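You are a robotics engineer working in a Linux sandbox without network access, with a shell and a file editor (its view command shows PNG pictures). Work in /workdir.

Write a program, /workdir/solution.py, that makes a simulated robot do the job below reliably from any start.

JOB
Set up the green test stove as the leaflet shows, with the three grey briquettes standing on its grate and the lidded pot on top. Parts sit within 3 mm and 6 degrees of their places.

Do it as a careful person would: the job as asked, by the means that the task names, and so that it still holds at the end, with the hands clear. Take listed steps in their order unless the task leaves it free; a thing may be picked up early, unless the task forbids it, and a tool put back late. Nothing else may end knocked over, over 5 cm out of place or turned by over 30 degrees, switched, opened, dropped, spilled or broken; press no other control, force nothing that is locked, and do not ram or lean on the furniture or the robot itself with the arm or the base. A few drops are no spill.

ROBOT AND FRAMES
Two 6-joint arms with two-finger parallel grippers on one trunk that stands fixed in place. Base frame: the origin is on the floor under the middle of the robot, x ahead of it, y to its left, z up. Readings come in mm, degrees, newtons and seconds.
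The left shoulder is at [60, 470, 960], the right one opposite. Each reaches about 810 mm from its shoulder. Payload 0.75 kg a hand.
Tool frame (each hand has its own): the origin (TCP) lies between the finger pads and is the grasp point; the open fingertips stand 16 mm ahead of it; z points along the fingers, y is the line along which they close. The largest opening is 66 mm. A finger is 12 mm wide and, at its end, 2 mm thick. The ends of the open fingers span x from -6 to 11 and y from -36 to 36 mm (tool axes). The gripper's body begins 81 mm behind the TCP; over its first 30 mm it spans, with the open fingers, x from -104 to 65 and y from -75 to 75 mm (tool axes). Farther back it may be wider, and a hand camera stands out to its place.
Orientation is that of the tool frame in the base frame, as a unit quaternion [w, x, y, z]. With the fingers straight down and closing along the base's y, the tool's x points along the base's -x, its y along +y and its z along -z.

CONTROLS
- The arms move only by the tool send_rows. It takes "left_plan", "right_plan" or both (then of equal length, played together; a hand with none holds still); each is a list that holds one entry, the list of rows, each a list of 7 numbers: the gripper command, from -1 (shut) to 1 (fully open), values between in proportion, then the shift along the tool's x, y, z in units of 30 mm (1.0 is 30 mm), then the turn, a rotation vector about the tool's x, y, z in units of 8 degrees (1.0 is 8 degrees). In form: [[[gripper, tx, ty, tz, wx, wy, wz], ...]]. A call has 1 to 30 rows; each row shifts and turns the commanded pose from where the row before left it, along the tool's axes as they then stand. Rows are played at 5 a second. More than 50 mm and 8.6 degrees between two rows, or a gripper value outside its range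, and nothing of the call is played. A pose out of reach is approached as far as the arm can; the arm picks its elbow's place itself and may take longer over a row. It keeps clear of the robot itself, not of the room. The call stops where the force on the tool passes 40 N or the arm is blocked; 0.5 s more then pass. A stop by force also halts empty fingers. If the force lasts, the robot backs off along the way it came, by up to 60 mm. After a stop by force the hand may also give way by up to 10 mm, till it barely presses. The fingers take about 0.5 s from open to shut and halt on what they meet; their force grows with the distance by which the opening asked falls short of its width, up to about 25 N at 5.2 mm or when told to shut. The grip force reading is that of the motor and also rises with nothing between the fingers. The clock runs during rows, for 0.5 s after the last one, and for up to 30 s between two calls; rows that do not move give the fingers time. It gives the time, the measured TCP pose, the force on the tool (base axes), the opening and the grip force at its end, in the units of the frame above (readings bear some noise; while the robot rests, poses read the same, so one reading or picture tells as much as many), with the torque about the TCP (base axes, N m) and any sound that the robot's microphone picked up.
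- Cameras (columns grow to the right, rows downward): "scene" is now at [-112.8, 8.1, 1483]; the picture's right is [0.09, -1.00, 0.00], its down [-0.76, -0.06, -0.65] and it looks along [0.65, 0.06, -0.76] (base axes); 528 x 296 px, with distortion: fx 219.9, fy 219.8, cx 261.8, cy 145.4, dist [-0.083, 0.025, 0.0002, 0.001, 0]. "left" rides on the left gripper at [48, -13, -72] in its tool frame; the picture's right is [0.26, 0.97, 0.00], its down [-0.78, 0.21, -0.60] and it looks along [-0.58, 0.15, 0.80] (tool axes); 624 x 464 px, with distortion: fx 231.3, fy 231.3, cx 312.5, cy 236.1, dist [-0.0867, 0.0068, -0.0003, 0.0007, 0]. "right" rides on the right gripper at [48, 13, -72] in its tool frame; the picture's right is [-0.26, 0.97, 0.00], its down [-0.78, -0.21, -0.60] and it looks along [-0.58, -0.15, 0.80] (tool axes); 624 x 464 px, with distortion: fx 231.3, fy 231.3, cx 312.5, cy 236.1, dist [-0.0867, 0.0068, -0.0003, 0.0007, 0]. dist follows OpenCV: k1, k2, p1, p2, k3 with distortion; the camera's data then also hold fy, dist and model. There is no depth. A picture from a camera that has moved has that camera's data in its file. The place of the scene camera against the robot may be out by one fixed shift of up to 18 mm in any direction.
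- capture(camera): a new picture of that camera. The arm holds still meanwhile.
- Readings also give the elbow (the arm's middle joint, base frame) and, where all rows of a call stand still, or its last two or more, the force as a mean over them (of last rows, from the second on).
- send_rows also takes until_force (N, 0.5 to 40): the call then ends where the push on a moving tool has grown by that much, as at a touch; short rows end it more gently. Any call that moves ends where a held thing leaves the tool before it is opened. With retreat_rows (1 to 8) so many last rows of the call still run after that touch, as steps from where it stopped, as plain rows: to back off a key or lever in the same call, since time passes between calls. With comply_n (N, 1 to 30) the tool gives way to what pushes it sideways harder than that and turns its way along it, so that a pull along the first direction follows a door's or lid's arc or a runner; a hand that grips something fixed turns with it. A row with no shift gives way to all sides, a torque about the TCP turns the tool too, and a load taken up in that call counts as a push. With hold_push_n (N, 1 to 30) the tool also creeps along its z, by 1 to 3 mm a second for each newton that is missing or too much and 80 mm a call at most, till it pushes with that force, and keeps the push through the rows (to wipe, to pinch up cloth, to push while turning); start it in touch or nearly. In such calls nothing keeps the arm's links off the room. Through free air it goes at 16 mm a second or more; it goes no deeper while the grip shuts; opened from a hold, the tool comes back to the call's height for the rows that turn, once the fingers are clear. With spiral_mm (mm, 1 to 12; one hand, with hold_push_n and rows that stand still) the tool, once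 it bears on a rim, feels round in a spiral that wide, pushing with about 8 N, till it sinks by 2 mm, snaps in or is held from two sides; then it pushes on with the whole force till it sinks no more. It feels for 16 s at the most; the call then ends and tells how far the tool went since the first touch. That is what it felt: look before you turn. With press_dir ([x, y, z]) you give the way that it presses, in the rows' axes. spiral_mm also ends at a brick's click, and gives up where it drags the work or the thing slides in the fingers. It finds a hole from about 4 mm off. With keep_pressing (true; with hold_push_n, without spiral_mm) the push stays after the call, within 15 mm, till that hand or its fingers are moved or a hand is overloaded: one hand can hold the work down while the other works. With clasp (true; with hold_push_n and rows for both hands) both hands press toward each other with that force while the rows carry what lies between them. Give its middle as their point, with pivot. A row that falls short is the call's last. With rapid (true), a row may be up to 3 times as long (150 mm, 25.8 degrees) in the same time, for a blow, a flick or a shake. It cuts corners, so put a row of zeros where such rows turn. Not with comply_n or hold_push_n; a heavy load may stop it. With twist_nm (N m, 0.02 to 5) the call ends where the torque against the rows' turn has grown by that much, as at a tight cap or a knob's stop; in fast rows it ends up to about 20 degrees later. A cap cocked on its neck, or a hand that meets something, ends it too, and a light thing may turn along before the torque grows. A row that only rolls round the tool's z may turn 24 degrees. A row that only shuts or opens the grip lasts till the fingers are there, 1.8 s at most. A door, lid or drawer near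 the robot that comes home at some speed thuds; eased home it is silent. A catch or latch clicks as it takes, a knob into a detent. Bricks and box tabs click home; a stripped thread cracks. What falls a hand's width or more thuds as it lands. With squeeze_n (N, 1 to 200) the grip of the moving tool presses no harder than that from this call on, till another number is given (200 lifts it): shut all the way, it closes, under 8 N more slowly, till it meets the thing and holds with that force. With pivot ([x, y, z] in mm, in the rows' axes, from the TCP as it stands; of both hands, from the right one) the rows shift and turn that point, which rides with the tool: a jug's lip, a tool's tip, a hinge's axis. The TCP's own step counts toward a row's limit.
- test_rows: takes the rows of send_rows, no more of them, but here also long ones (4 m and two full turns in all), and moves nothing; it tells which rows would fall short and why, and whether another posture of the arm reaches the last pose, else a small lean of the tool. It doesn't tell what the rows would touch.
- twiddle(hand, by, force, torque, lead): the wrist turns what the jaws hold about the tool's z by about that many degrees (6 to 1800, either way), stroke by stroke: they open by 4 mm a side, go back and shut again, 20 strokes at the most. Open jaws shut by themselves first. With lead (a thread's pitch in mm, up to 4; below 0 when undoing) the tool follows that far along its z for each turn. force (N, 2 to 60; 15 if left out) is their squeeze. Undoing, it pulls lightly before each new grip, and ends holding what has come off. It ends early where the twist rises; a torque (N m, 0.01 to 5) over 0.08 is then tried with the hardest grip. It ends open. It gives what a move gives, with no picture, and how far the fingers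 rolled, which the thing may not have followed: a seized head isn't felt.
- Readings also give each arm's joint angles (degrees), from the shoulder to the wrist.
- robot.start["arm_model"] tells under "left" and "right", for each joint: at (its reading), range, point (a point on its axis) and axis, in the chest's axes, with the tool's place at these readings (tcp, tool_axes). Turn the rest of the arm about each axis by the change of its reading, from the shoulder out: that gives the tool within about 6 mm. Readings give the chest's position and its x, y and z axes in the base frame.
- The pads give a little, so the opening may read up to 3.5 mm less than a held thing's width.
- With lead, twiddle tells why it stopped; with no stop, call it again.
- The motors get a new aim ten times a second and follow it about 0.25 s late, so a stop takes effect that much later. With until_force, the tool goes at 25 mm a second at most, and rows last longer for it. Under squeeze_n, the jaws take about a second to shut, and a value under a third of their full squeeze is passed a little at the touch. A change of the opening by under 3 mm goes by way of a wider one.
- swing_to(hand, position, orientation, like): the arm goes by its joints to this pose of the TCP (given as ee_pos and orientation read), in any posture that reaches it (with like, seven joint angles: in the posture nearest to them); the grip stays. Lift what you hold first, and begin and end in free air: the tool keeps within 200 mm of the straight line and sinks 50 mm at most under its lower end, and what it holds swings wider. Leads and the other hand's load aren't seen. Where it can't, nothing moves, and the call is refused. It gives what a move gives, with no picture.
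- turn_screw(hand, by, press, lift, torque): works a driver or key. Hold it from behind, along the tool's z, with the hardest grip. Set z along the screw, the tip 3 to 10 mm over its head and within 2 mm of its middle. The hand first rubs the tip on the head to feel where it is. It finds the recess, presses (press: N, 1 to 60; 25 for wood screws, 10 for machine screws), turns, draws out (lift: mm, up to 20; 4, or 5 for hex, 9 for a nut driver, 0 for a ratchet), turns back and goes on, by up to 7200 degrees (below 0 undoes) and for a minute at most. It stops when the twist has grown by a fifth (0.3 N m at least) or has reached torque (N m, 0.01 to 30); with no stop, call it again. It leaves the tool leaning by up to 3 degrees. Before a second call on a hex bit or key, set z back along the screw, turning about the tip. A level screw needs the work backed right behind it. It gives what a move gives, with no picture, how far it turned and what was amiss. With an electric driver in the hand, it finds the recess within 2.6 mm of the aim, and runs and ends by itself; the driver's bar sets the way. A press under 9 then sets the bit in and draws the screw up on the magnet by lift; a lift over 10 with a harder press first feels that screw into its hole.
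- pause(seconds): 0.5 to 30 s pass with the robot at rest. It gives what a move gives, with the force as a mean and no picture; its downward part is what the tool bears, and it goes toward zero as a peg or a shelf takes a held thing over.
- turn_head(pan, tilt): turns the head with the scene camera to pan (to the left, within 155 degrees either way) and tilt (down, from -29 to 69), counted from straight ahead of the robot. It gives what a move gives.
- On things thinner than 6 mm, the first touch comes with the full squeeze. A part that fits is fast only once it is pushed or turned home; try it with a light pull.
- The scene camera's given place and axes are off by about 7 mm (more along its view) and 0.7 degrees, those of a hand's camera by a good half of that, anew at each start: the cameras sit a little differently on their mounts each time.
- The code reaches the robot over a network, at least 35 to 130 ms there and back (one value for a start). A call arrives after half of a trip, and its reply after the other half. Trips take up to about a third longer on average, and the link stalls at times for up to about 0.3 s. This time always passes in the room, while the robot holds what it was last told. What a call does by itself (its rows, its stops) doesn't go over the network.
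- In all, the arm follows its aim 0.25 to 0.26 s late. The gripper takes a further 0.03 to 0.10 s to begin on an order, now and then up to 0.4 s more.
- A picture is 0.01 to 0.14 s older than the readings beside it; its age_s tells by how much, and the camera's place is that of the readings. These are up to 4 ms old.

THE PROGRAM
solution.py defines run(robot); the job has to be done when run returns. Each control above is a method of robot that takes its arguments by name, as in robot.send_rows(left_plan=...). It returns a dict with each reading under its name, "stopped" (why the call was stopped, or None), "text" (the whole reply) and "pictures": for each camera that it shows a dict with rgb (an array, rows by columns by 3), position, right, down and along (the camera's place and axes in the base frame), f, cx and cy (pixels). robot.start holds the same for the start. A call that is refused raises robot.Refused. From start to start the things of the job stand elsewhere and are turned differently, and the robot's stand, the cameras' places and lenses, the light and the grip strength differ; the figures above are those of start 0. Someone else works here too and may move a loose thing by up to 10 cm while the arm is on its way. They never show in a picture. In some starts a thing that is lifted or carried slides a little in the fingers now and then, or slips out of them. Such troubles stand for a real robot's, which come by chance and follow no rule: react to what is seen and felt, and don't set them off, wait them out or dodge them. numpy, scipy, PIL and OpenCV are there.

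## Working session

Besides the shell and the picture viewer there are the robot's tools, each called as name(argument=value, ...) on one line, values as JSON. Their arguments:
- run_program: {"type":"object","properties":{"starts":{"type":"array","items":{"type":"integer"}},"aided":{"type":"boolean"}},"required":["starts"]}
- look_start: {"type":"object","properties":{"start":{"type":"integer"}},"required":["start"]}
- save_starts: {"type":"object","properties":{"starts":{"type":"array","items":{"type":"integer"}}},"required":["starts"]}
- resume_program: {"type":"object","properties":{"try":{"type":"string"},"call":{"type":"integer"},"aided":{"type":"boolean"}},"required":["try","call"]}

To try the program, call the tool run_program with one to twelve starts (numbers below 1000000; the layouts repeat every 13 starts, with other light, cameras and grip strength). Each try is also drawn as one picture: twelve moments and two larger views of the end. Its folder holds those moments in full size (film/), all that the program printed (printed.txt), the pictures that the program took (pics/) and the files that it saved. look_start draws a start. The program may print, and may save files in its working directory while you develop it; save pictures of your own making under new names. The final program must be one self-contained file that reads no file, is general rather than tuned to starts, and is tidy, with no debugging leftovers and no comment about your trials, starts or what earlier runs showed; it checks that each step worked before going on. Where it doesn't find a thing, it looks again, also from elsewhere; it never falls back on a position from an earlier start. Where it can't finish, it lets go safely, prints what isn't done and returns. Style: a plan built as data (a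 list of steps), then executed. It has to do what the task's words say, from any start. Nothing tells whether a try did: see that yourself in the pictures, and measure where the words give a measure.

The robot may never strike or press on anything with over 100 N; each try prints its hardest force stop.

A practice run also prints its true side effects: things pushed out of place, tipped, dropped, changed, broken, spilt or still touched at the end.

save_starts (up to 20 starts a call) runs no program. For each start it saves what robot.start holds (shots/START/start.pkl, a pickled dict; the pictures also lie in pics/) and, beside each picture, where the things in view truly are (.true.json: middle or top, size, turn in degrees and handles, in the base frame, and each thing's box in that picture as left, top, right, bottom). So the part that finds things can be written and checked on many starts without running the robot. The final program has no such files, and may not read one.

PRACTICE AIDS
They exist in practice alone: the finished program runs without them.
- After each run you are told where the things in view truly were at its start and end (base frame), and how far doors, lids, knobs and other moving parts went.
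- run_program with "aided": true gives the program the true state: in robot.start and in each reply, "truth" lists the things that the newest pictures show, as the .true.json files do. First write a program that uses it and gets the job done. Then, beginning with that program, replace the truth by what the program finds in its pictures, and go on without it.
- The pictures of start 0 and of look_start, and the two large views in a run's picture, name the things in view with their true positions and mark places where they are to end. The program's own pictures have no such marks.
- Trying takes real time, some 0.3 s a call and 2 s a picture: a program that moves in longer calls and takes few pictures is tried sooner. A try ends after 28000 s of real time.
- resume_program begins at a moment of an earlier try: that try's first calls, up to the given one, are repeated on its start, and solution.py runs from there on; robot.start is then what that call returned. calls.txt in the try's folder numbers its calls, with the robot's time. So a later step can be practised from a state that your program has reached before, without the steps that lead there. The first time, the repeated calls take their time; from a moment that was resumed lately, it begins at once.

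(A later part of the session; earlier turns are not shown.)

View /workdir/pics/all.png

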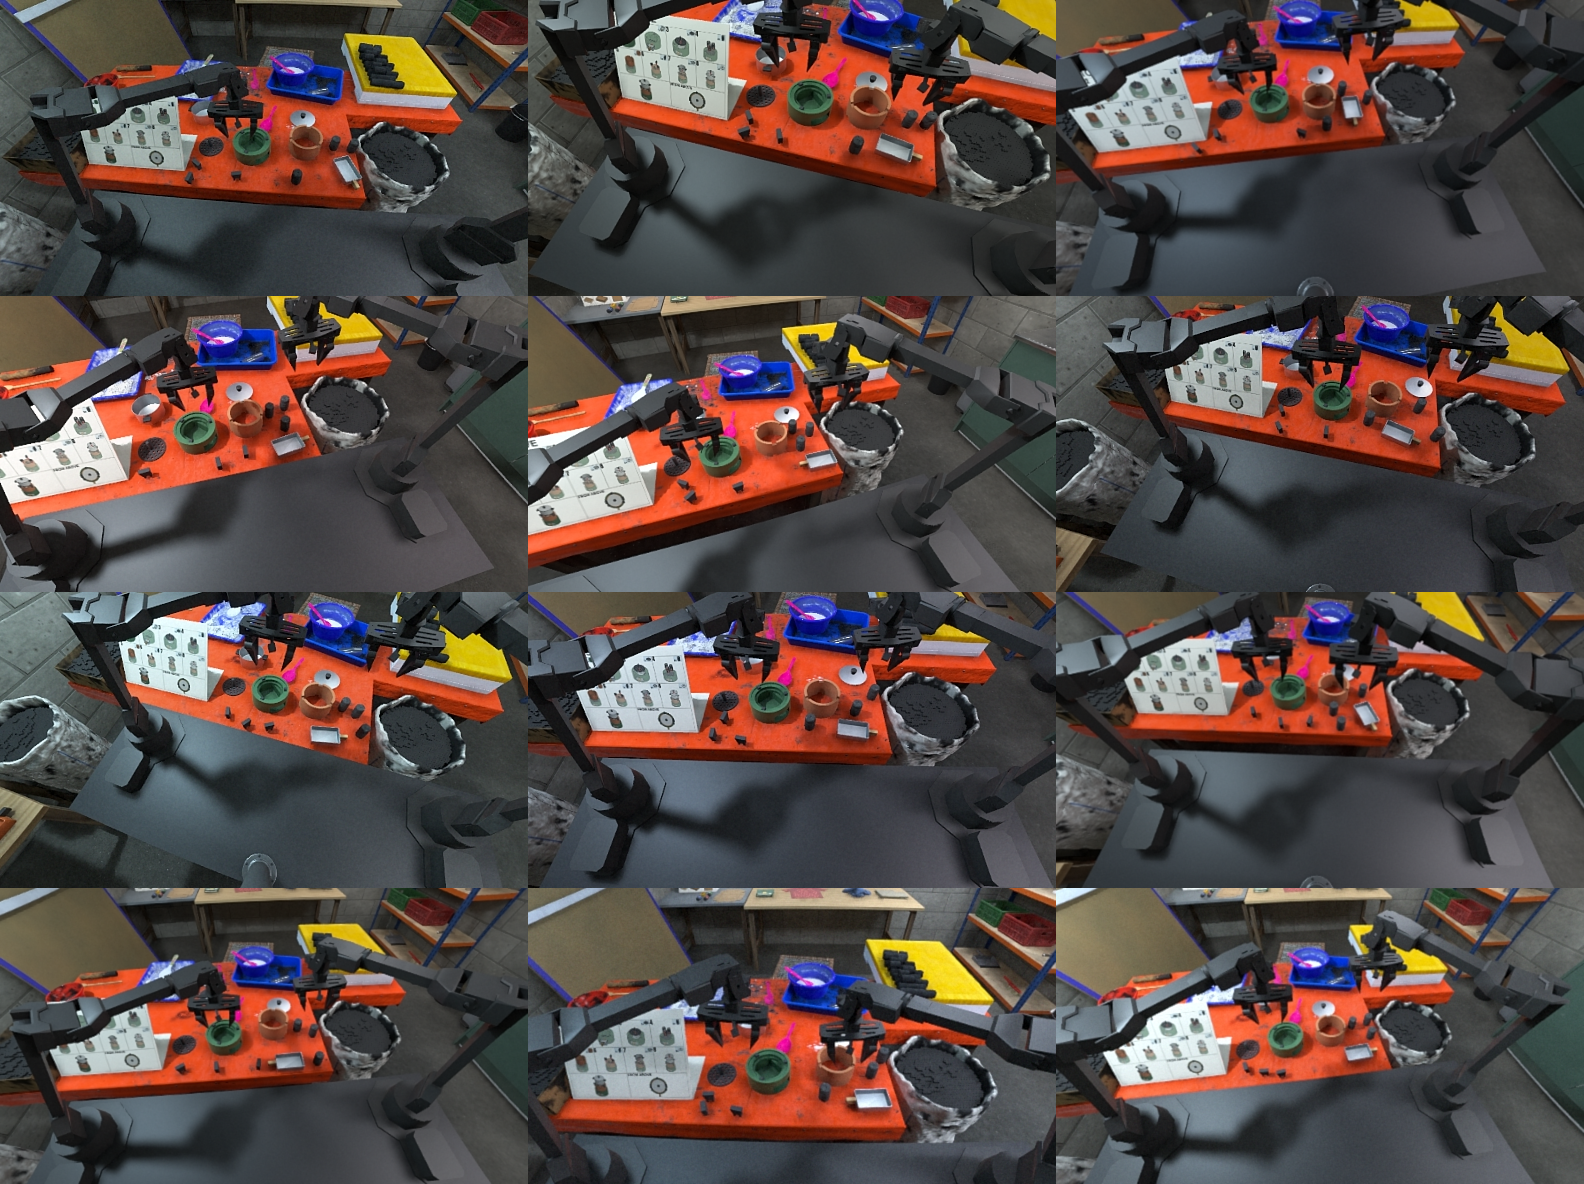

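```bash
mkdir -p /workdir/dev; cd /workdir; cat > dev/base0.py <<'E'
import numpy as np, pickle
from scipy.spatial.transform import Rotation as Rot
def qR(q): return Rot.from_quat([q[1],q[2],q[3],q[0]]).as_matrix()
def Rq(R):
    x,y,z,w=Rot.from_matrix(R).as_quat(); return [float(w),float(x),float(y),float(z)]
def Rz(a): return Rot.from_euler('z',a,degrees=True).as_matrix()
def Ry(a): return Rot.from_euler('y',a,degrees=True).as_matrix()
def Rx(a): return Rot.from_euler('x',a,degrees=True).as_matrix()
DOWN=np.diag([-1.,1,-1])
def down(yaw=0,pitch=0,roll=0): return Rz(yaw)@Ry(-pitch)@Rx(roll)@DOWN
LOG=[]
class Arm:
    def __init__(s,robot,h):
        s.r=robot;s.h=h;s.last=robot.start
        s.p,s.R=s.meas(); s.g=1.0
    def meas(s): return np.array(s.last[s.h+'_ee_pos']),qR(s.last[s.h+'_orientation'])
    def rows(s,p,R,step=40,ang=7.5,g=None):
        p=np.array(p,float)
        rv=Rot.from_matrix(s.R.T@R).as_rotvec(degrees=True)
        n=int(max(1,np.ceil(np.linalg.norm(p-s.p)/step),np.ceil(np.linalg.norm(rv)/ang)))
        out=[];Rc=s.R
        for i in range(n):
            out.append([s.g,*(Rc.T@(p-s.p)/n/30),*(rv/n/8)])
            Rc=Rc@Rot.from_rotvec(rv/n,degrees=True).as_matrix()
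        return [[float(v) for v in r] for r in out]
    def move(s,p,R=None,step=40,g=None,**kw):
        if R is None:R=s.R
        if g is not None:s.g=g
        rows=s.rows(p,R,step)
        for i in range(0,len(rows),30):
            s.last=s.r.send_rows(**{s.h+'_plan':[rows[i:i+30]]},**kw)
        s.p,s.R=np.array(p,float),R
        m,Rm=s.meas()
        print(s.h,'cmd',np.round(p,1),'err',np.round(m-s.p,1),np.round(Rot.from_matrix(Rm@R.T).as_rotvec(degrees=True),1),'F',s.last[s.h+'_force'],'J',s.last[s.h+'_joint angles'],s.last['stopped'],list(s.last.get('pictures',{})))
        return s.last
    def snap(s,tag='',cam=None):
        r=s.r.capture(camera=cam or s.h); r=dict(r); r['tag']=tag; LOG.append(r); return r
def dump(): pickle.dump(LOG,open('log.pkl','wb'))
E
cat > dev/e1.py <<'E'
def run(robot):
    L=Arm(robot,'left');R=Arm(robot,'right')
    r=L.move([330,200,1030],down()); print(r['text']); print(r.keys())
    L.move([300,560,1030],down(10,15)); r=L.snap(); print(r['text']); print(r.keys())
    L.move([330,620,960],down(10,20)); L.snap()
    L.move([330,500,960],down(10,20)); L.snap()
    L.move([330,500,900],down(10,20)); L.snap()
    L.move([330,620,900],down(10,20)); L.snap()
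    L.move([330,500,1030],down(10,20))
    L.move([330,100,1000],down(0,0))
    L.move([330,100,900],down(0,0)); L.snap()
    L.move([420,100,900],down(0,-20)); L.snap()
    L.move([350,300,900],down(0,0)); L.snap()
    L.move([520,300,900],down(0,0)); L.snap()
    L.move([300,400,1050],down(0,0))
    R.move([320,-300,1000],down(0,0)); R.snap()
    R.move([370,-120,900],down(0,0)); R.snap()
    R.move([450,-120,900],down(0,-20)); R.snap()
    R.move([300,-270,880],down(0,-10)); R.snap()
    R.move([330,-20,880],down(45,15)); R.snap()
    R.move([330,-300,1050],down(0,0)); R.snap(cam='scene')
    dump()
E
cat dev/base0.py dev/e1.py > solution.py
```

```text
(no output)
```

run_program(starts=[0], aided=true)

```text
start 0: the program ran to its end; ended at 33 s after 34 calls; force stops 0; side effects: st leaflet is still touched; picture: runs/003_start0/film.png
truly, at the start (base frame, mm): silver ash pan middle [356.0, -276.0, 764.0], turned -71.0 degrees; black grate middle [460.0, 277.0, 774.0], turned -84.0 degrees; grey test briquette middle [315.0, -77.0, 783.0], turned -48.0 degrees; grey test briquette middle [488.0, -237.0, 783.0], turned -95.0 degrees; grey test briquette middle [478.0, -309.0, 783.0], turned -4.0 degrees; clay fire ring middle [480.0, -114.0, 787.0], turned -103.0 degrees; black pot rest middle [350.0, 305.0, 770.0], turned -124.0 degrees; black pot rest middle [286.0, 317.0, 770.0], turned -10.0 degrees; black pot rest middle [313.0, 144.0, 770.0], turned 102.0 degrees; silver test pot middle [638.0, 344.0, 780.0], turned 84.0 degrees; silver pot lid middle [653.0, -114.0, 768.0], turned -86.0 degrees; green stove body middle [450.0, 100.0, 785.0], turned -45.0 degrees; pink serving spoon middle [647.0, 37.0, 757.0], turned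 166.0 degrees
truly, at the end (base frame, mm): silver ash pan middle [356.0, -276.0, 764.0], turned -71.0 degrees; black grate middle [460.0, 277.0, 774.0], turned -84.0 degrees; grey test briquette middle [315.0, -77.0, 783.0], turned -48.0 degrees; grey test briquette middle [488.0, -237.0, 783.0], turned -95.0 degrees; grey test briquette middle [478.0, -309.0, 783.0], turned -4.0 degrees; clay fire ring middle [480.0, -114.0, 787.0], turned -103.0 degrees; black pot rest middle [350.0, 305.0, 770.0], turned -124.0 degrees; black pot rest middle [286.0, 317.0, 770.0], turned -10.0 degrees; black pot rest middle [313.0, 144.0, 770.0], turned 102.0 degrees; silver test pot middle [650.0, 341.0, 780.0], turned 79.0 degrees; silver pot lid middle [653.0, -114.0, 768.0], turned -86.0 degrees; stove leaflet middle [363.0, 613.0, 957.0], turned -113.0 degrees; green stove body middle [450.0, 100.0, 785.0], turned -45.0 degrees
-2.  -1.5 -0.4] [-1.   0.1 -0.4] F [0.3, -0.8, 3.9] J [-23.9, -29.0, 0.0, 124.5, 4.7, 70.6, -15.1] None []
taken
dict_keys(['stopped', 'text', 'taken', 'truth', 'pictures', 'tag'])
left cmd [330 620 960] err [-1.1 -2.1  1.8] [-1.1 -0.2 -0.3] F [1.2, 0.2, 6.4] J [-34.8, -17.3, 0.0, 129.7, 12.0, 50.4, -31.3] None []
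left cmd [330 500 960] err [-1.1  2.1 -1.8] [-1.2  0.6  0.3] F [11.8, 2.2, 0.3] J [-6.7, -25.2, 0.0, 136.7, -0.3, 49.3, 3.9] None []
left cmd [330 500 900] err [ 0.1 -0.4  5.2] [-0.9 -0.4  0.1] F [0.7, 1.4, 6.8] J [-5.8, -19.6, 0.0, 144.2, -1.0, 35.2, 5.1] None []
left cmd [330 620 900] err [-3.  -5.7 -1.7] [-0.9 -0.2 -0.4] F [-7.6, -5.6, -1.3] J [-34.2, -11.0, 0.0, 137.9, 15.3, 36.2, -35.4] None []
left cmd [ 330  500 1030] err [-1.9  1.9 -8.9] [-1.2  1.1  0.1] F [2.1, 0.7, -7.8] J [-6.6, -28.6, 0.0, 126.6, -0.2, 63.3, 3.7] None []
left cmd [ 330  100 1000] err [-0.5  4.   4. ] [-0.5 -0.6  0.1] F [-9.5, 13.4, -6.2] J [53.7, 18.8, 0.0, 75.2, -0.2, 85.4, 53.8] None []
left cmd [330 100 900] err [ 1.8 -0.5 10.6] [-0.6 -0.7  0. ] F [2.1, -2.0, 6.2] J [53.8, 23.4, 0.0, 86.3, -0.2, 69.4, 53.9] None []
left cmd [420 100 900] err [-1.8 -1.1  4.2] [-0.3 -0.3  0.1] F [-21.1, 16.7, -2.6] J [41.0, 48.7, 0.0, 45.3, 13.3, 100.7, 41.8] None []
left cmd [350 300 900] err [-0.5 -4.  -3.4] [ 0.2  1.1 -0.1] F [12.0, -7.6, -1.5] J [30.7, 5.1, 0.0, 116.5, 0.6, 59.6, 30.3] None []
left cmd [520 300 900] err [-4.  -2.   2.3] [-0.5  0.1 -0.1] F [-15.2, 4.7, -1.9] J [20.5, 29.8, 0.0, 77.5, 0.5, 72.8, 20.2] None []
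left cmd [ 300  400 1050] err [ 1.6 -6.9  1.4] [-1.8 -0.2 -1. ] F [7.2, -11.9, 7.9] J [16.4, -20.3, 0.0, 112.4, 1.7, 87.3, 15.2] None []
right cmd [ 320 -300 1000] err [-3.  -4.4 -3.9] [-1.1  0.5 -0.3] F [-9.4, -6.0, -3.7] J [33.2, -7.9, 0.0, 111.3, -0.7, 77.6, 33.6] None []
right cmd [ 370 -120  900] err [ 0.9 -7.4 -6.5] [-1.3  0.  -0.1] F [-10.8, -13.1, -2.2] J [48.2, 26.4, 0.0, 84.9, -0.9, 69.7, 48.6] None []
right cmd [ 450 -120  900] err [ 0.  -4.  -7.4] [-1.5 -0.3 -0.2] F [-21.6, -16.7, -1.8] J [37.5, 53.5, 0.0, 38.3, 11.1, 104.6, 39.1] None []
right cmd [ 300 -270  880] err [ -0.5  -2.6 -10.2] [-1.7  1.3  0.1] F [11.0, 8.5, -2.2] J [36.2, 9.0, 0.0, 118.2, 5.9, 63.1, 33.0] None []
right cmd [330 -20 880] err [ -0.7  -9.3 -10.1] [-1.7  0.5 -0.6] F [-8.4, -14.7, 1.5] J [60.3, 29.8, 0.0, 85.2, -5.6, 52.5, 18.7] None []
right cmd [ 330 -300 1050] err [  0.9   2.  -13.1] [-1.7  1.   0.5] F [1.1, 2.1, -7.4] J [32.9, -5.8, 0.0, 101.2, -0.8, 86.6, 32.5] None []
```

```bash
cd /workdir; ls runs/003_start0 runs/003_start0/pics | tr '\n' ' '; head -c 3500 runs/003_start0/printed.txt; cat runs/003_start0/calls.txt | head -8 | cut -c1-200
```

```text
runs/003_start0: calls.txt film film.png log.pkl pics printed.txt solution.py  runs/003_start0/pics: 000_left.json 000_left.png 000_right.json 000_right.png 000_scene.json 000_scene.png 003_left.json 003_left.png 005_left.json 005_left.png 008_left.json 008_left.png 010_left.json 010_left.png 012_left.json 012_left.png 017_left.json 017_left.png 019_left.json 019_left.png 021_left.json 021_left.png 024_left.json 024_left.png 028_right.json 028_right.png 030_right.json 030_right.png 032_right.json 032_right.png 034_right.json 034_right.png 037_right.json 037_right.png 039_scene.json 039_scene.png left cmd [ 330  200 1030] err [ 1.6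 -4.7 -5.3] [0.3 0.3 0.1] F [11.1, -12.2, 1.8] J [45.3, 5.7, 0.0, 89.7, 0.1, 85.1, 45.3] None []
t: 1.1
left_ee_pos: [331.6, 195.3, 1024.7]
left_orientation: [-0.003, -0.001, 1.0, 0.003]
left_force: [11.1, -12.2, 1.8]
left_ft_torque: [-0.3, -0.32, 0.01]
left_opening: 66.0
left_grip_force: 0.1
left_joint angles: [45.3, 5.7, 0.0, 89.7, 0.1, 85.1, 45.3]
left_elbow: [123.2, 406.7, 1252.8]
right_ee_pos: [308.2, -737.7, 1072.5]
right_orientation: [-0.013, 0.0, 1.0, 0.013]
right_force: [0.1, -1.4, 1.4]
right_ft_torque: [0.24, 0.06, 0.06]
right_opening: 66.0
right_grip_force: 0.1
right_joint angles: [-47.1, 2.5, 0.0, 84.6, -0.1, 95.0, -47.1]
right_elbow: [108.9, -523.0, 1257.0]
left joints allow a turn about the tool's z of: [220.0, -130.0]
chest position: [-0.0, -0.1, 960.0]
chest axes: [[1.0, 0.0, 0.0], [0.0, 1.0, 0.0], [0.0, 0.0, 1.0]]
head pan, tilt: [4.9, 49.4]
dict_keys(['stopped', 'text', 't', 'left_ee_pos', 'left_orientation', 'left_force', 'left_ft_torque', 'left_opening', 'left_grip_force', 'left_joint angles', 'left_elbow', 'right_ee_pos', 'right_orientation', 'right_force', 'right_ft_torque', 'right_opening', 'right_grip_force', 'right_joint angles', 'right_elbow', "left joints allow a turn about the tool's z of", 'chest position', 'chest axes', 'head pan, tilt', 'truth', 'pictures'])
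left cmd [ 300  560 1030] err [-2.  -1.5 -0.4] [-1.   0.1 -0.4] F [0.3, -0.8, 3.9] J [-23.9, -29.0, 0.0, 124.5, 4.7, 70.6, -15.1] None []
taken
dict_keys(['stopped', 'text', 'taken', 'truth', 'pictures', 'tag'])
left cmd [330 620 960] err [-1.1 -2.1  1.8] [-1.1 -0.2 -0.3] F [1.2, 0.2, 6.4] J [-34.8, -17.3, 0.0, 129.7, 12.0, 50.4, -31.3] None []
left cmd [330 500 960] err [-1.1  2.1 -1.8] [-1.2  0.6  0.3] F [11.8, 2.2, 0.3] J [-6.7, -25.2, 0.0, 136.7, -0.3, 49.3, 3.9] None []
left cmd [330 500 900] err [ 0.1 -0.4  5.2] [-0.9 -0.4  0.1] F [0.7, 1.4, 6.8] J [-5.8, -19.6, 0.0, 144.2, -1.0, 35.2, 5.1] None []
left cmd [330 620 900] err [-3.  -5.7 -1.7] [-0.9 -0.2 -0.4] F [-7.6, -5.6, -1.3] J [-34.2, -11.0, 0.0, 137.9, 15.3, 36.2, -35.4] None []
left cmd [ 330  500 1030] err [-1.9  1.9 -8.9] [-1.2  1.1  0.1] F [2.1, 0.7, -7.8] J [-6.6, -28.6, 0.0, 126.6, -0.2, 63.3, 3.7] None []
left cmd [ 330  100 1000] err [-0.5  4.   4. ] [-0.5 -0.6  0.1] F [-9.5, 13.4, -6.2] J [53.7, 18.8, 0.0, 75.2, -0.2, 85.4, 53.8] None []
left cmd [330 100 900] err [ 1.8 -0.5 10.6] [-0.6 -0.7  0. ] F [2.1, -2.0, 6.2] J [53.8, 23.4, 0.0, 86.3, -0.2, 69.4, 53.9] None []
left cmd [420 100 900] err [-1.8 -1.1  4.2] [-0.3 -0.3  0.1] F [-21.1, 16.7, -2.6] J [41.0, 48.7, 0.0, 45.3, 13.3, 100.7, 41.8] None []
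left cmd [350 300 900] err [-0.5 -4.  -3.4] [ 0.2  1.1 -0.1] F [12.0, -7.6, -1.5] J [30.7, 5.1, 0.0, 116.5, 0.6, 59.6, 30.3] None []
left cmd [520 300 900] err [-4.  -2.   2.3] [-0.5  0.1 -0.1] F [-15.2, 4.7, -1.9] J [20.5, 29.8, 0.0, 77.5, 0.5, 72.8, 20.2] None []
left cmd [ 300  400 1050] err [ 1.6 -6.9  1.4] [-1.8 -0.2 -1. ] F [7.2, -11.9, 7.9] J [16.4, -20.3, 0.0, 112.4, 1.7, 87.3, 15.2] None []
right cmd [ 320 -300 1000] err [-3.  -4.4 -3.9] [-1.1  0.5 -0.3] F [-9.4, -6.0, -3.7] J [33.2, -7.9, 0.0, 111.3, -0.7, 77.6, 33.6] None []
right cmd [ 370 -120  900] err [ 0.9 -7.4 -6.5] [-1.3  0.  -0.1] F [-10.8, -13.1, -2.2] J [48.2, 26.4, 0.0, 84.9, -0.9, 69.7, 48.6] None []
right cmd [ 450 -120  900] err [ 0.  -4.  -7.4] [-1.5 -0.3 -0.2] F [-21.6, -16.7, -1.8] J [37.5, 53.5, 0.0, 38.3, 11.1, 104.6, 39.1] None []
right cmd [ 300 -270  880] err [ -0.5  -21 1.1 s send_rows
2 3.7 s send_rows
3 3.8 s capture
4 4.9 s send_rows
5 5.0 s capture
6 6.1 s send_rows
7 6.2 s capture
8 7.2 s send_rows
```

View /workdir/runs/003_start0/film.png

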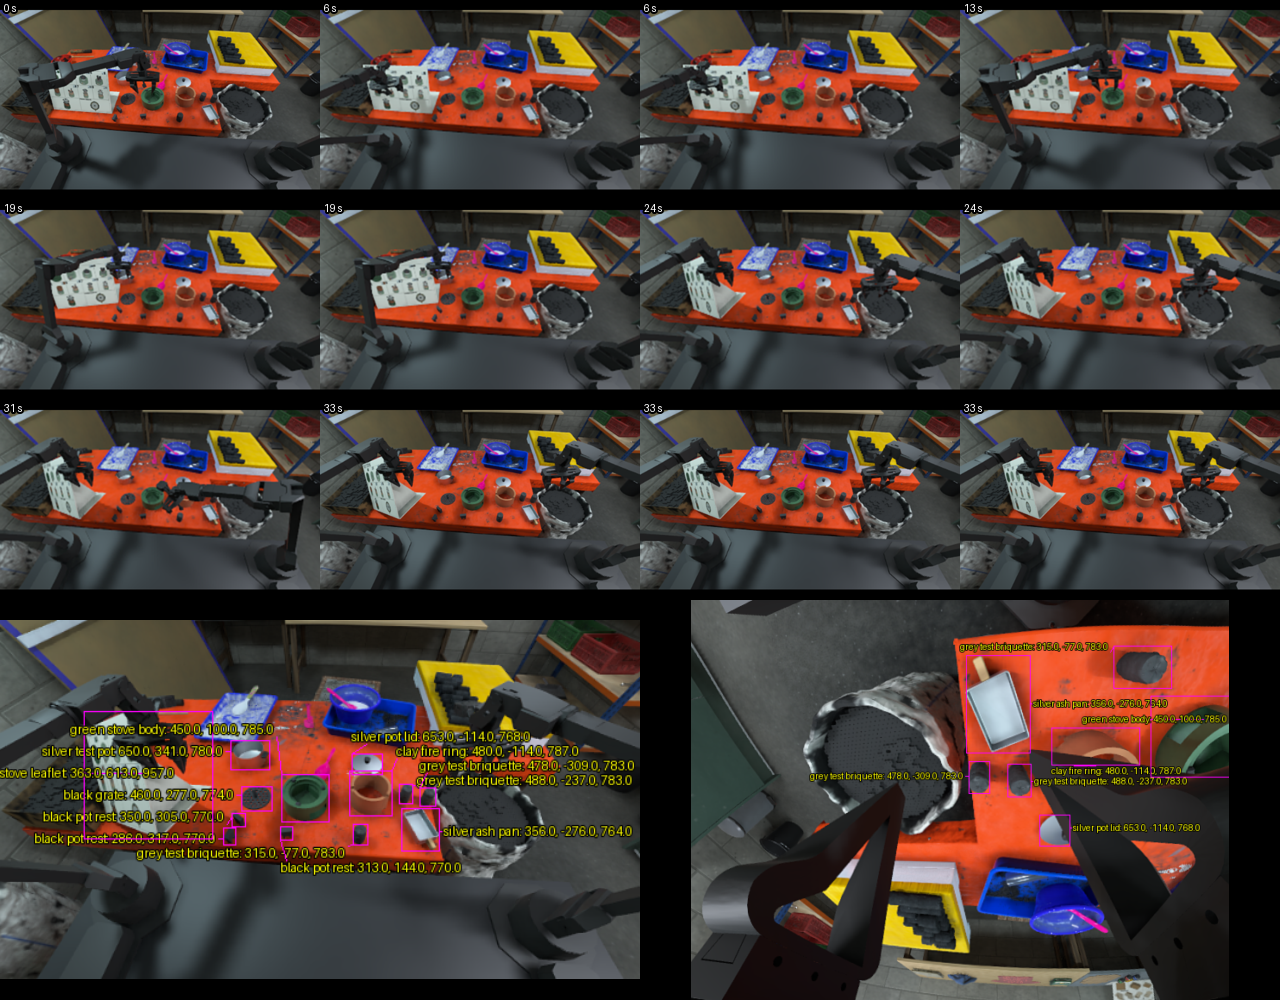

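```bash
cd /workdir; cat > dev/mont.py <<'E'
import sys,cv2,numpy as np
# mont.py out cols scale [flip] files...
out,cols,sc=sys.argv[1],int(sys.argv[2]),float(sys.argv[3]); fs=sys.argv[4:]
flip=fs[0]=='flip'
if flip: fs=fs[1:]
ims=[]
for f in fs:
    crop=None
    if '@' in f: f,c=f.split('@'); crop=list(map(int,c.split(',')))
    im=cv2.imread(f)
    if crop: im=im[crop[1]:crop[3],crop[0]:crop[2]]
    if flip: im=im[::-1,::-1]
    im=cv2.resize(im,None,fx=sc,fy=sc,interpolation=cv2.INTER_CUBIC if sc>1 else cv2.INTER_AREA).copy()
    cv2.putText(im,f.split('/')[-1][:-4],(3,12),0,0.4,(0,255,255),1); ims.append(im)
H=max(i.shape[0] for i in ims);W=max(i.shape[1] for i in ims)
ims=[cv2.copyMakeBorder(i,0,H-i.shape[0],0,W-i.shape[1],0) for i in ims]
while len(ims)%cols: ims.append(np.zeros_like(ims[0]))
cv2.imwrite(out,np.vstack([np.hstack(ims[i:i+cols]) for i in range(0,len(ims),cols)]))
E
P=runs/003_start0/pics; python3 dev/mont.py pics/m.png 2 1.3 flip $P/003_left.png $P/005_left.png $P/008_left.png $P/010_left.png
```

```text
(no output)
```

View /workdir/pics/m.png

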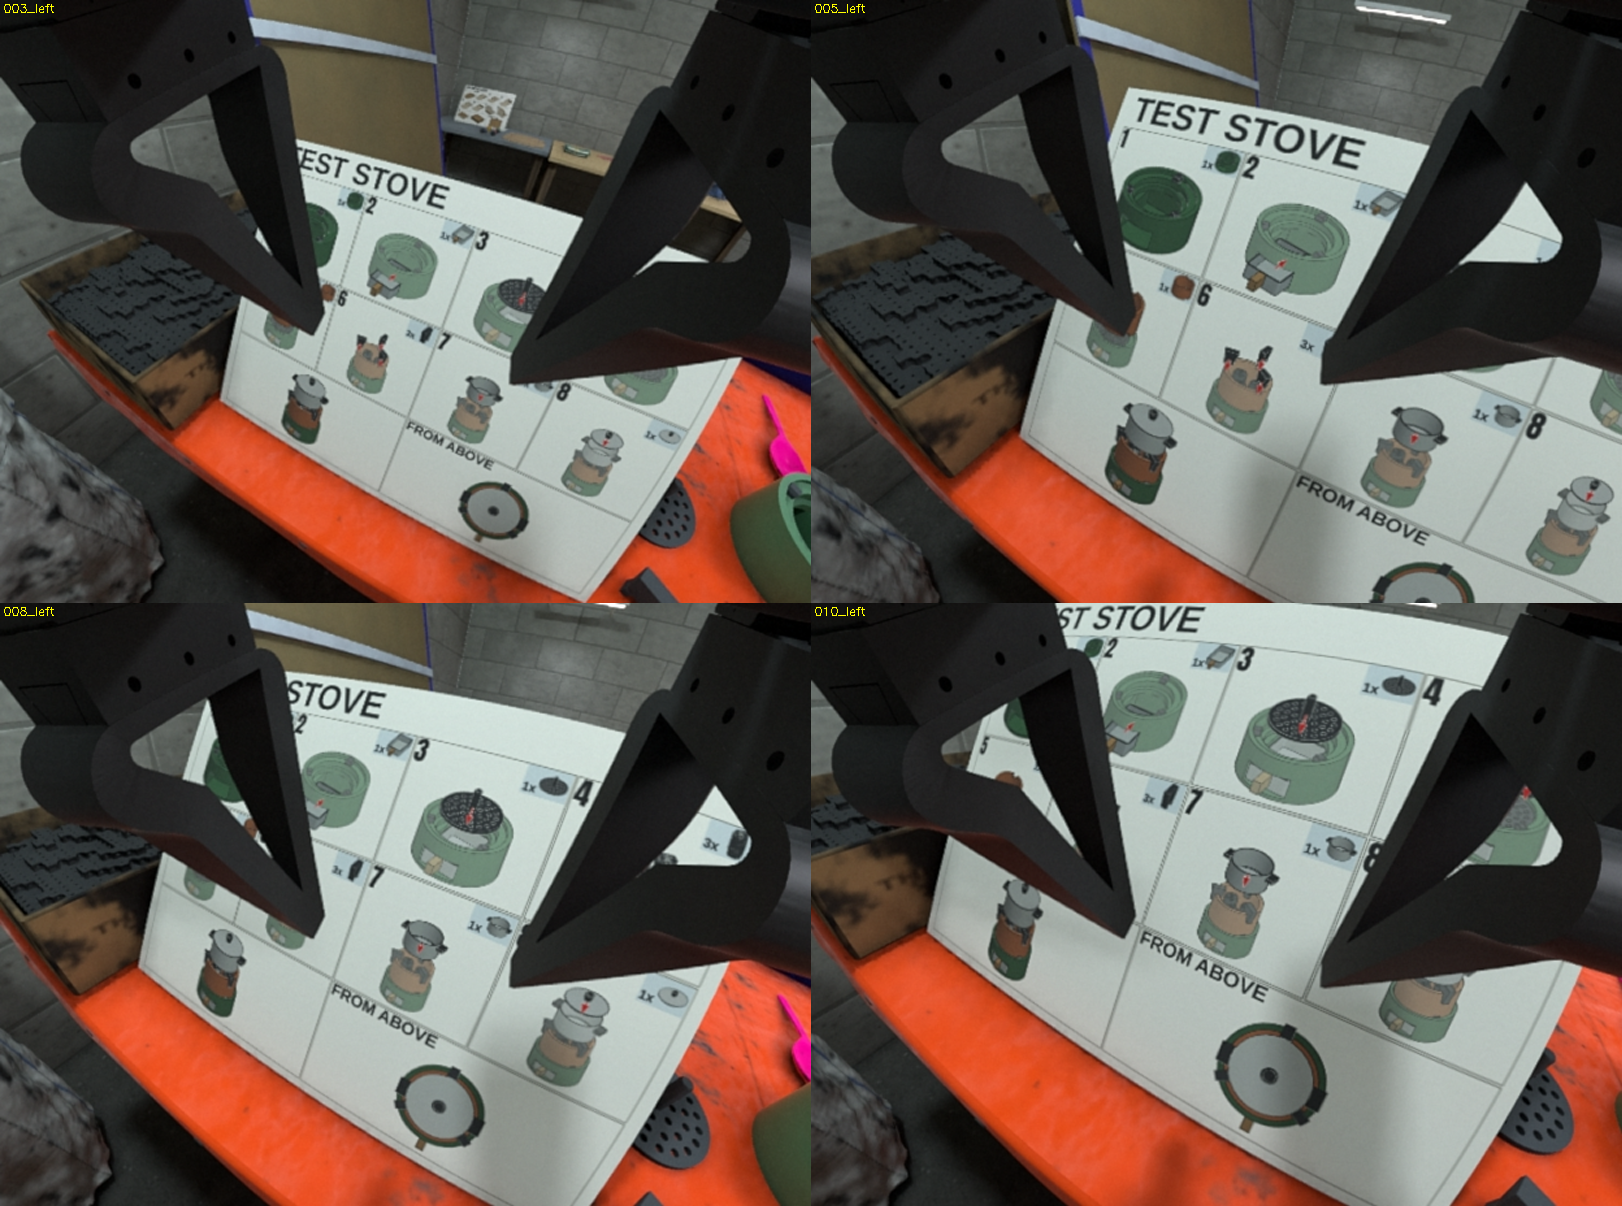

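```bash
cd /workdir; P=runs/003_start0/pics; python3 dev/mont.py pics/m.png 3 0.9 flip $P/017_left.png $P/019_left.png $P/021_left.png $P/024_left.png $P/030_right.png $P/032_right.png $P/034_right.png $P/037_right.png $P/028_right.png
```

```text
(no output)
```

View /workdir/pics/m.png

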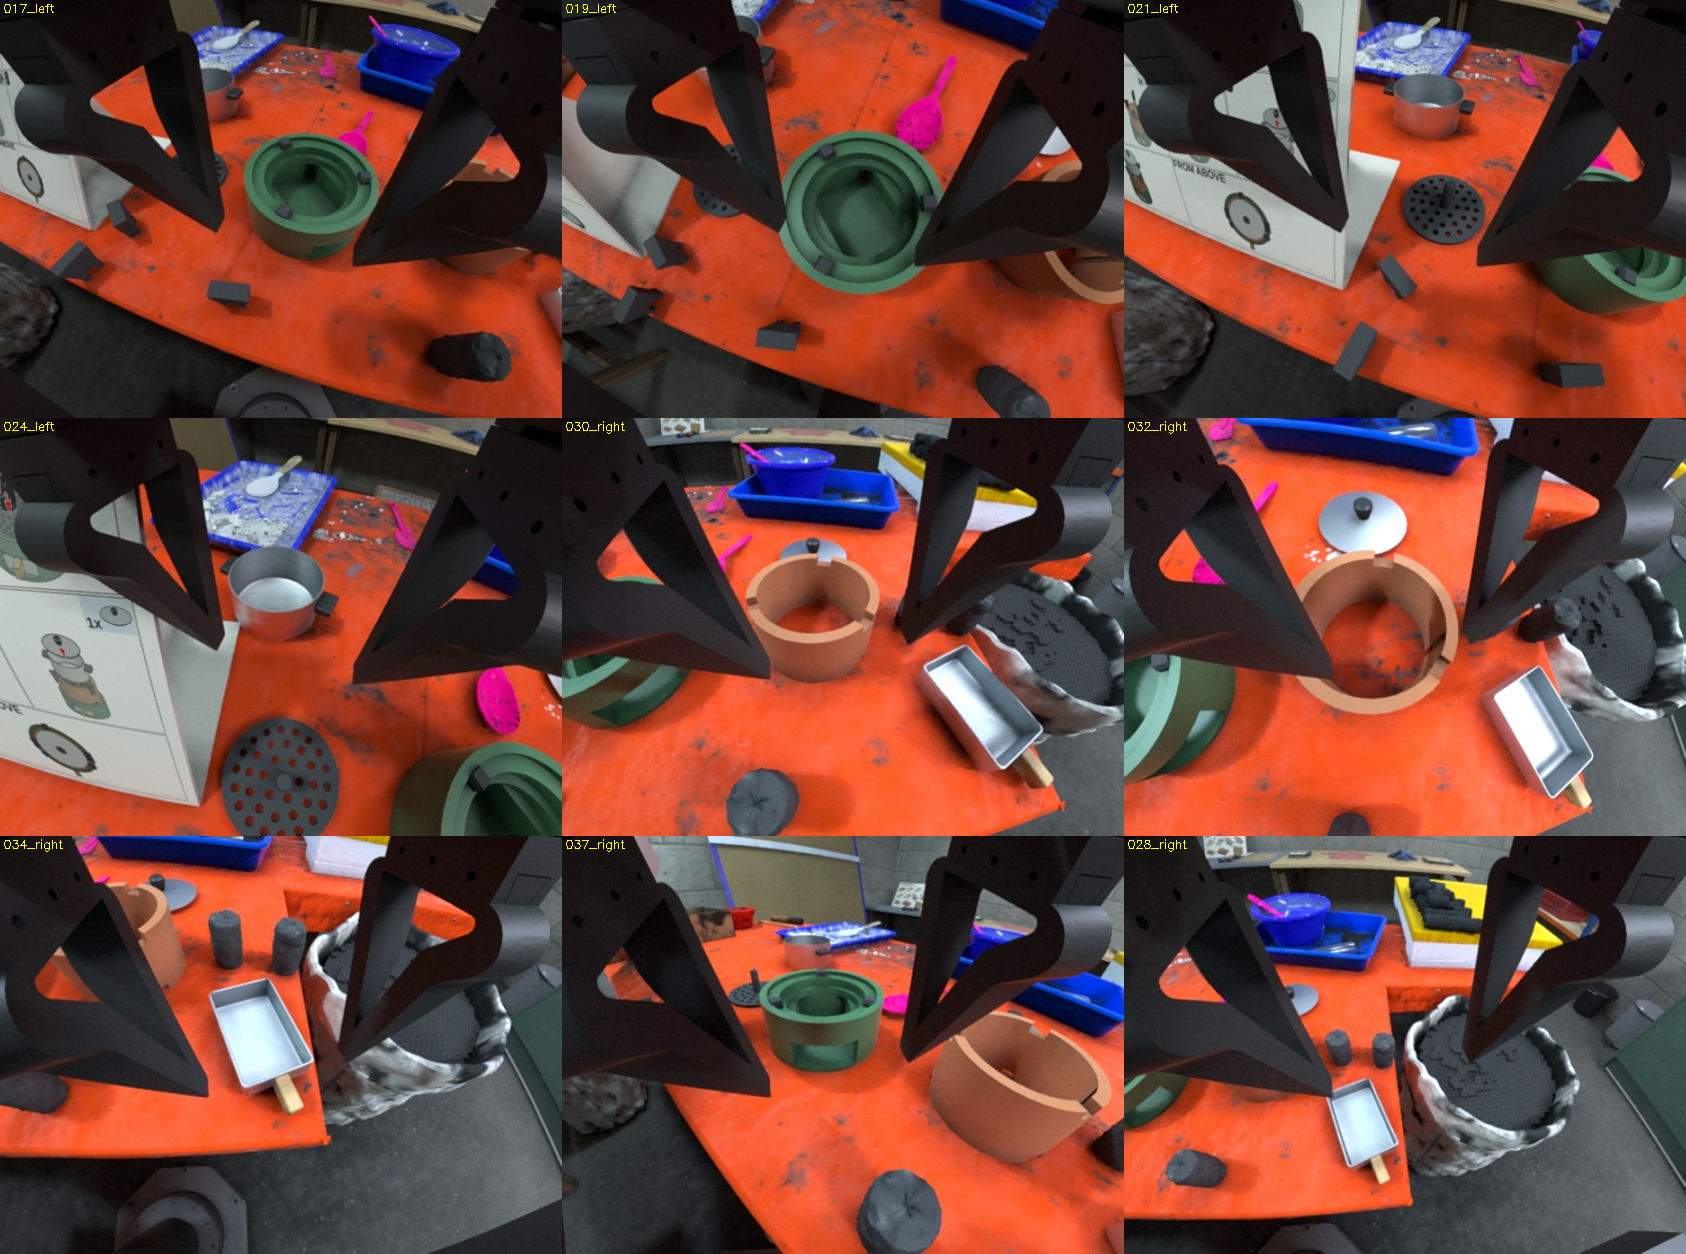

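```bash
cd /workdir; cat > dev/cam0.py <<'E'
import numpy as np, cv2, json
class Cam:
    def __init__(s,d):
        s.p=np.array(d['position'],float); R=np.array([d['right'],d['down'],d['along']],float).T
        u,_,v=np.linalg.svd(R); s.R=u@v
        s.K=np.array([[d['f'],0,d['cx']],[0,d.get('fy',d['f']),d['cy']],[0,0,1.]]); s.D=np.array(d['dist'],float)
    def ray(s,uv):
        n=cv2.undistortPointsIter(np.array(uv,float).reshape(-1,1,2),s.K,s.D,None,None,(3,50,1e-9)).reshape(-1,2)
        return np.c_[n,np.ones(len(n))]@s.R.T
    def onz(s,uv,z):
        r=s.ray(uv); return s.p+r*((z-s.p[2])/r[:,2])[:,None]
    def proj(s,P):
        c=(np.array(P,float).reshape(-1,3)-s.p)@s.R
        return cv2.projectPoints(c,np.zeros(3),np.zeros(3),s.K,s.D)[0].reshape(-1,2)
def load(f): return Cam(json.load(open(f[:-4]+'.json'))),cv2.imread(f)
E
python3 - <<'E'
import sys;sys.path.insert(0,'dev')
from cam0 import *
c,im=load('shots/0/pics/000_scene.png')
print(c.onz([[183,172],[86,163],[188,141]],750))
c,im=load('runs/003_start0/pics/003_left.png')
f=lambda x,y:[623-x/1.3,463-y/1.3]
print(c.onz([f(222,400),f(586,596)],750))
c2,im=load('runs/003_start0/pics/005_left.png')
print(c2.onz([f(1021-811,438)],750))
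r=c2.ray([f(1129-811,88)])[0]
for t in range(150,330,20): print(c2.p+r*t)
E
python3 dev/mont.py pics/m.png 2 3 shots/0/pics/000_scene.png@40,60,300,210 shots/8/pics/000_scene.png@40,40,300,190 shots/3/pics/000_scene.png@0,70,260,220 shots/6/pics/000_scene.png@80,0,340,150
```

```text
[[345.56736747 365.73283868 750.        ]
 [349.15341742 807.62610059 750.        ]
 [510.72570326 395.99210506 750.        ]]
[[329.67846668 790.85872238 750.        ]
 [322.46168644 366.78023252 750.        ]]
[[329.07908927 782.13733021 750.        ]]
[ 413.18319624  710.39466042 1014.08381556]
[ 433.34095574  725.88728181 1014.25499097]
[ 453.49871524  741.3799032  1014.42616638]
[ 473.65647474  756.87252459 1014.59734179]
[ 493.81423424  772.36514598 1014.7685172 ]
[ 513.97199373  787.85776737 1014.93969261]
[ 534.12975323  803.35038875 1015.11086801]
[ 554.28751273  818.84301014 1015.28204342]
[ 574.44527223  834.33563153 1015.45321883]
```

View /workdir/pics/m.png

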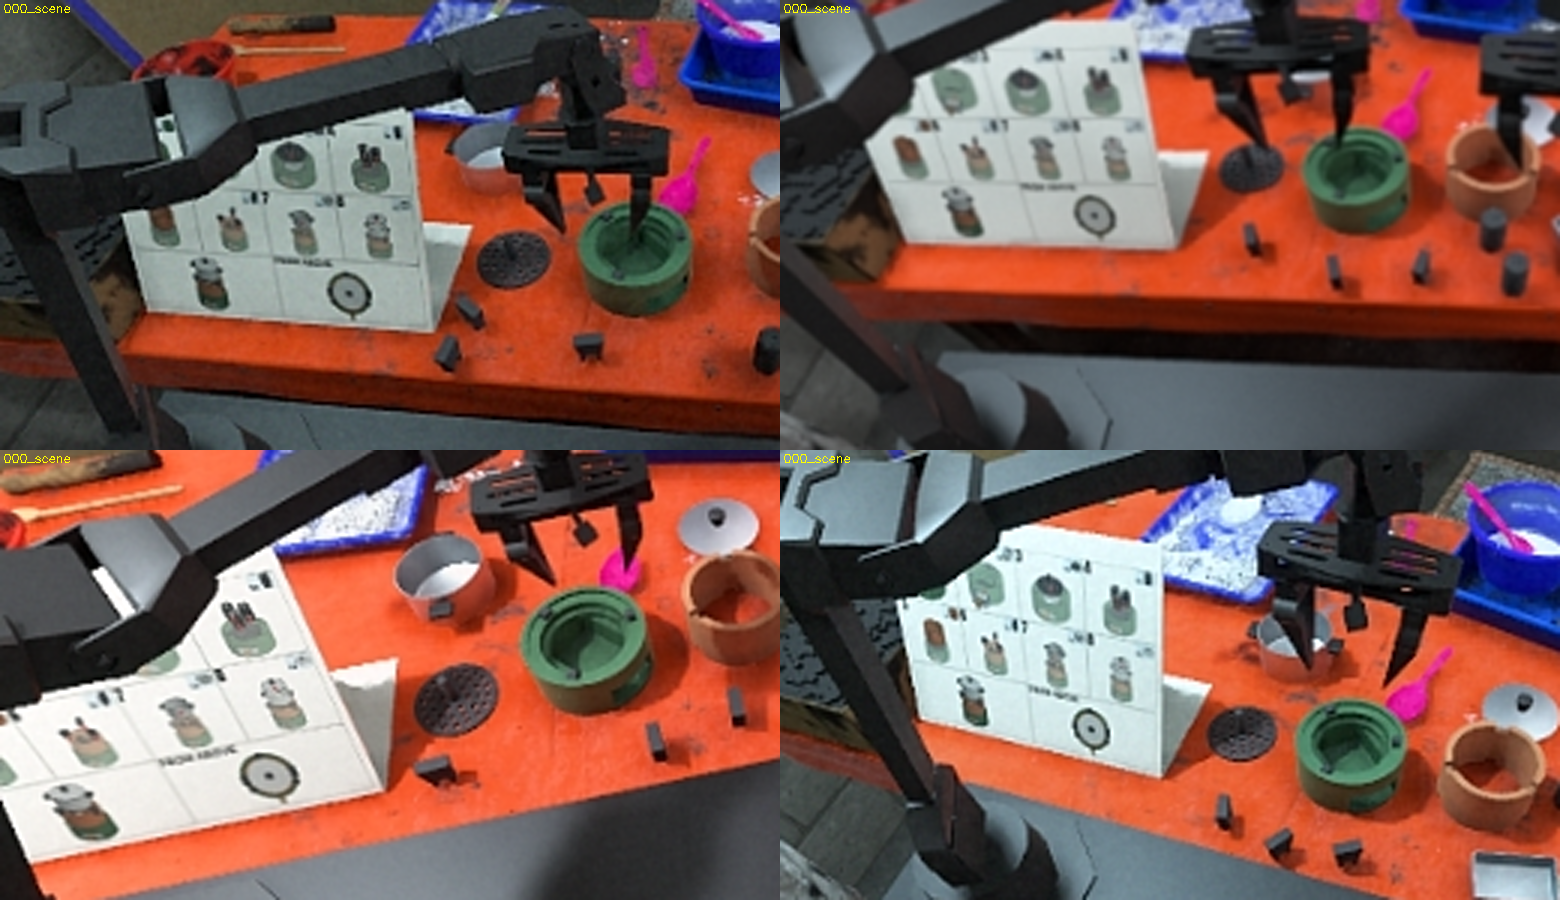

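```bash
cd /workdir; P=runs/003_start0/pics; python3 dev/mont.py pics/m.png 3 2.6 flip $P/032_right.png@240,125,450,335 $P/030_right.png@240,140,450,350 $P/037_right.png@0,80,210,290 $P/019_left.png@185,120,395,330 $P/017_left.png@175,140,385,350 $P/037_right.png@230,150,440,360
```

```text
(no output)
```

View /workdir/pics/m.png

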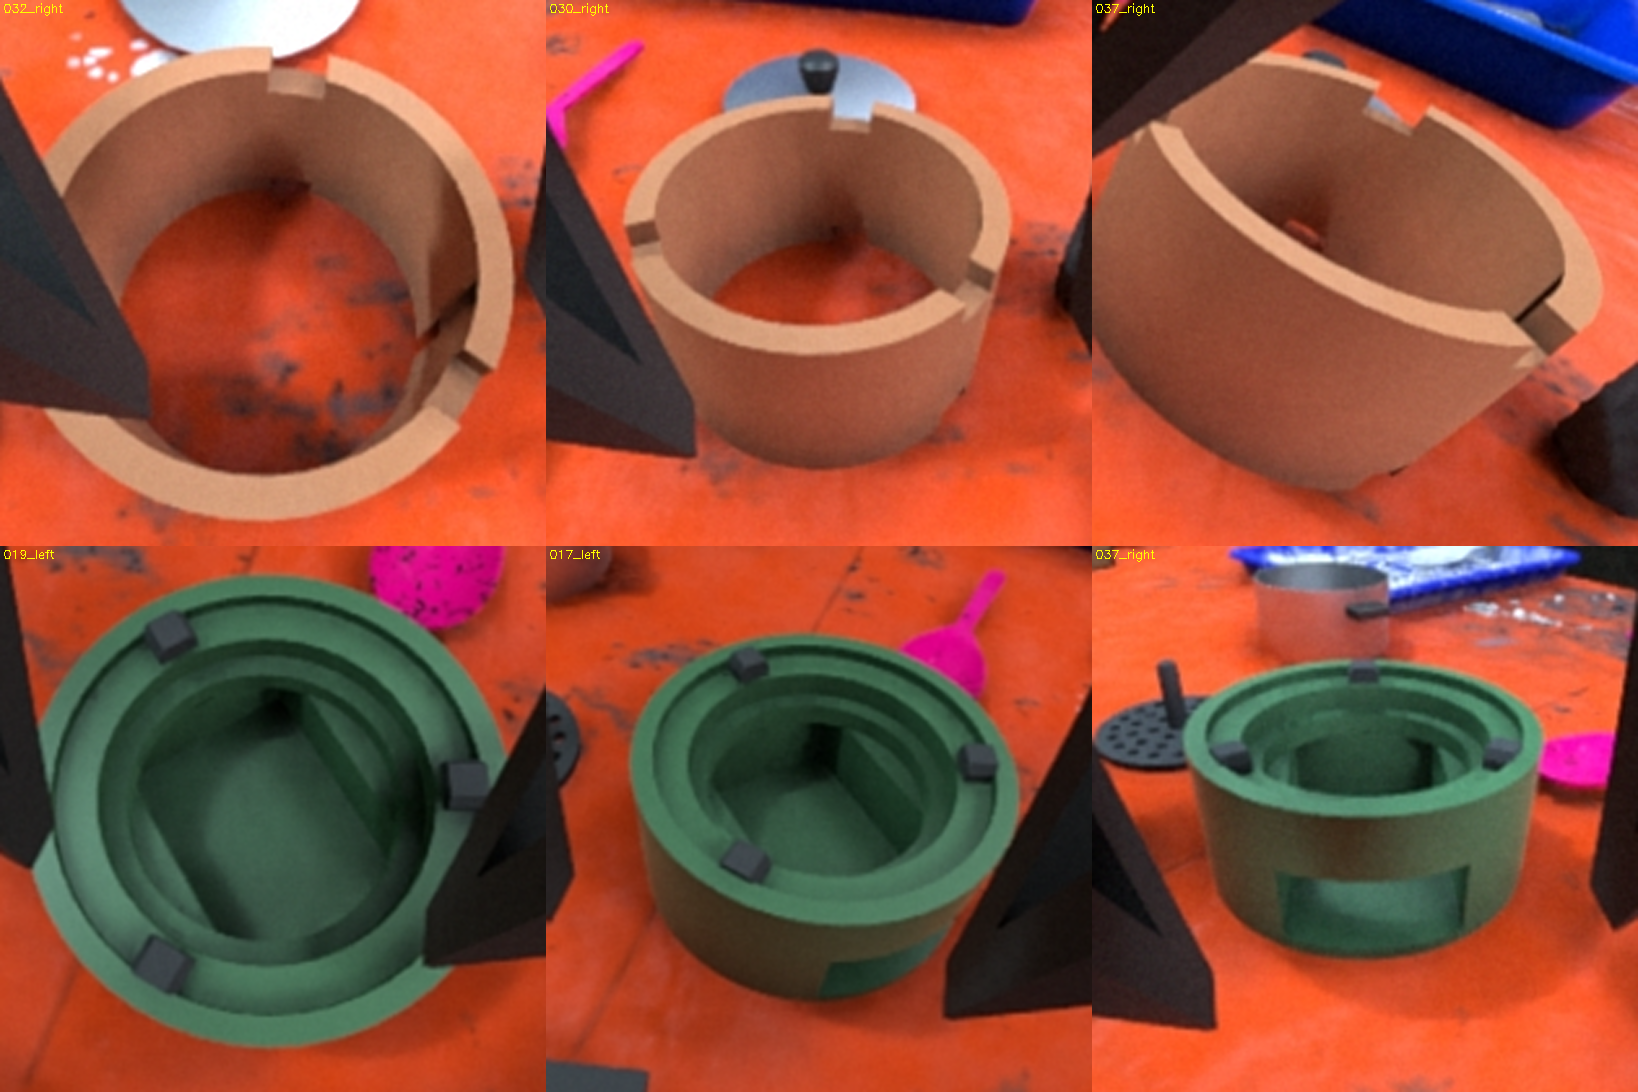

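```bash
cd /workdir; cat > dev/e2.py <<'E'
AL={'left':np.array([-48,13,72.])/87.5,'right':np.array([-48,-13,72.])/87.5}
def look(A,T,d,yaw,pitch,tag='',via=0):
    R=down(yaw,pitch); p=np.array(T,float)-R@AL[A.h]*d
    if via:
        A.move([A.p[0],A.p[1],via]); A.move([p[0],p[1],via],R)
    A.move(p,R); r=A.r.pause(seconds=0.5); A.last=r; LOG.append(dict(r)); A.snap(tag)
def run(robot):
    L=Arm(robot,'left');R=Arm(robot,'right')
    L.move([250,250,1000],down(-15,20))
    L.move([250,420,1000],down(-15,30))
    look(L,[405,420,961],55,-15,30,'p4')
    look(L,[405,525,961],55,-15,30,'p3')
    look(L,[405,630,961],55,-15,30,'p2')
    look(L,[374,735,877],55,-15,25,'p5')
    look(L,[374,630,877],55,-15,25,'p6')
    look(L,[374,525,877],55,-15,25,'p7')
    look(L,[374,420,877],55,-15,25,'p8')
    look(L,[343,472,792],55,-15,15,'above')
    look(L,[343,680,792],55,-15,15,'fin')
    L.move([260,500,880],down(-15,10)); L.move([250,200,880],down(-15,0))
    look(L,[313,144,770],60,-15,0,'rest')
    look(L,[313,144,770],60,-30,20,'rest')
    look(L,[313,144,770],60,-105,10,'rest')
    look(L,[313,144,770],60,-60,-25,'rest')
    look(L,[450,100,800],100,-45,-20,'stove',via=920)
    look(L,[450,100,800],100,-45,15,'stove')
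    look(L,[460,277,760],90,-15,0,'grate')
    look(L,[460,277,770],70,0,25,'grate')
    L.move([400,200,950],down(-15,10))
    look(L,[638,344,790],110,20,20,'pot')
    L.move([400,200,950],down(-15,10))
    L.move([200,300,1050],down(-45,0))
    R.move([320,-300,1000],down(0,0))
    look(R,[356,-276,764],90,35,-25,'pan')
    look(R,[356,-276,764],90,35,15,'pan')
    look(R,[356,-276,764],90,110,10,'pan')
    look(R,[480,-114,800],100,45,-20,'ring',via=920)
    look(R,[480,-114,800],100,45,20,'ring')
    look(R,[315,-77,783],70,45,10,'briq',via=920)
    look(R,[397,47,775],70,60,35,'door',via=920)
    look(R,[653,-114,770],70,45,25,'lid',via=950)
    R.move([320,-300,1050],down(0,0))
    robot.turn_head(pan=0,tilt=50); R.snap(cam='scene')
    dump()
E
cat dev/base0.py dev/e2.py > solution.py
```

```text
(no output)
```

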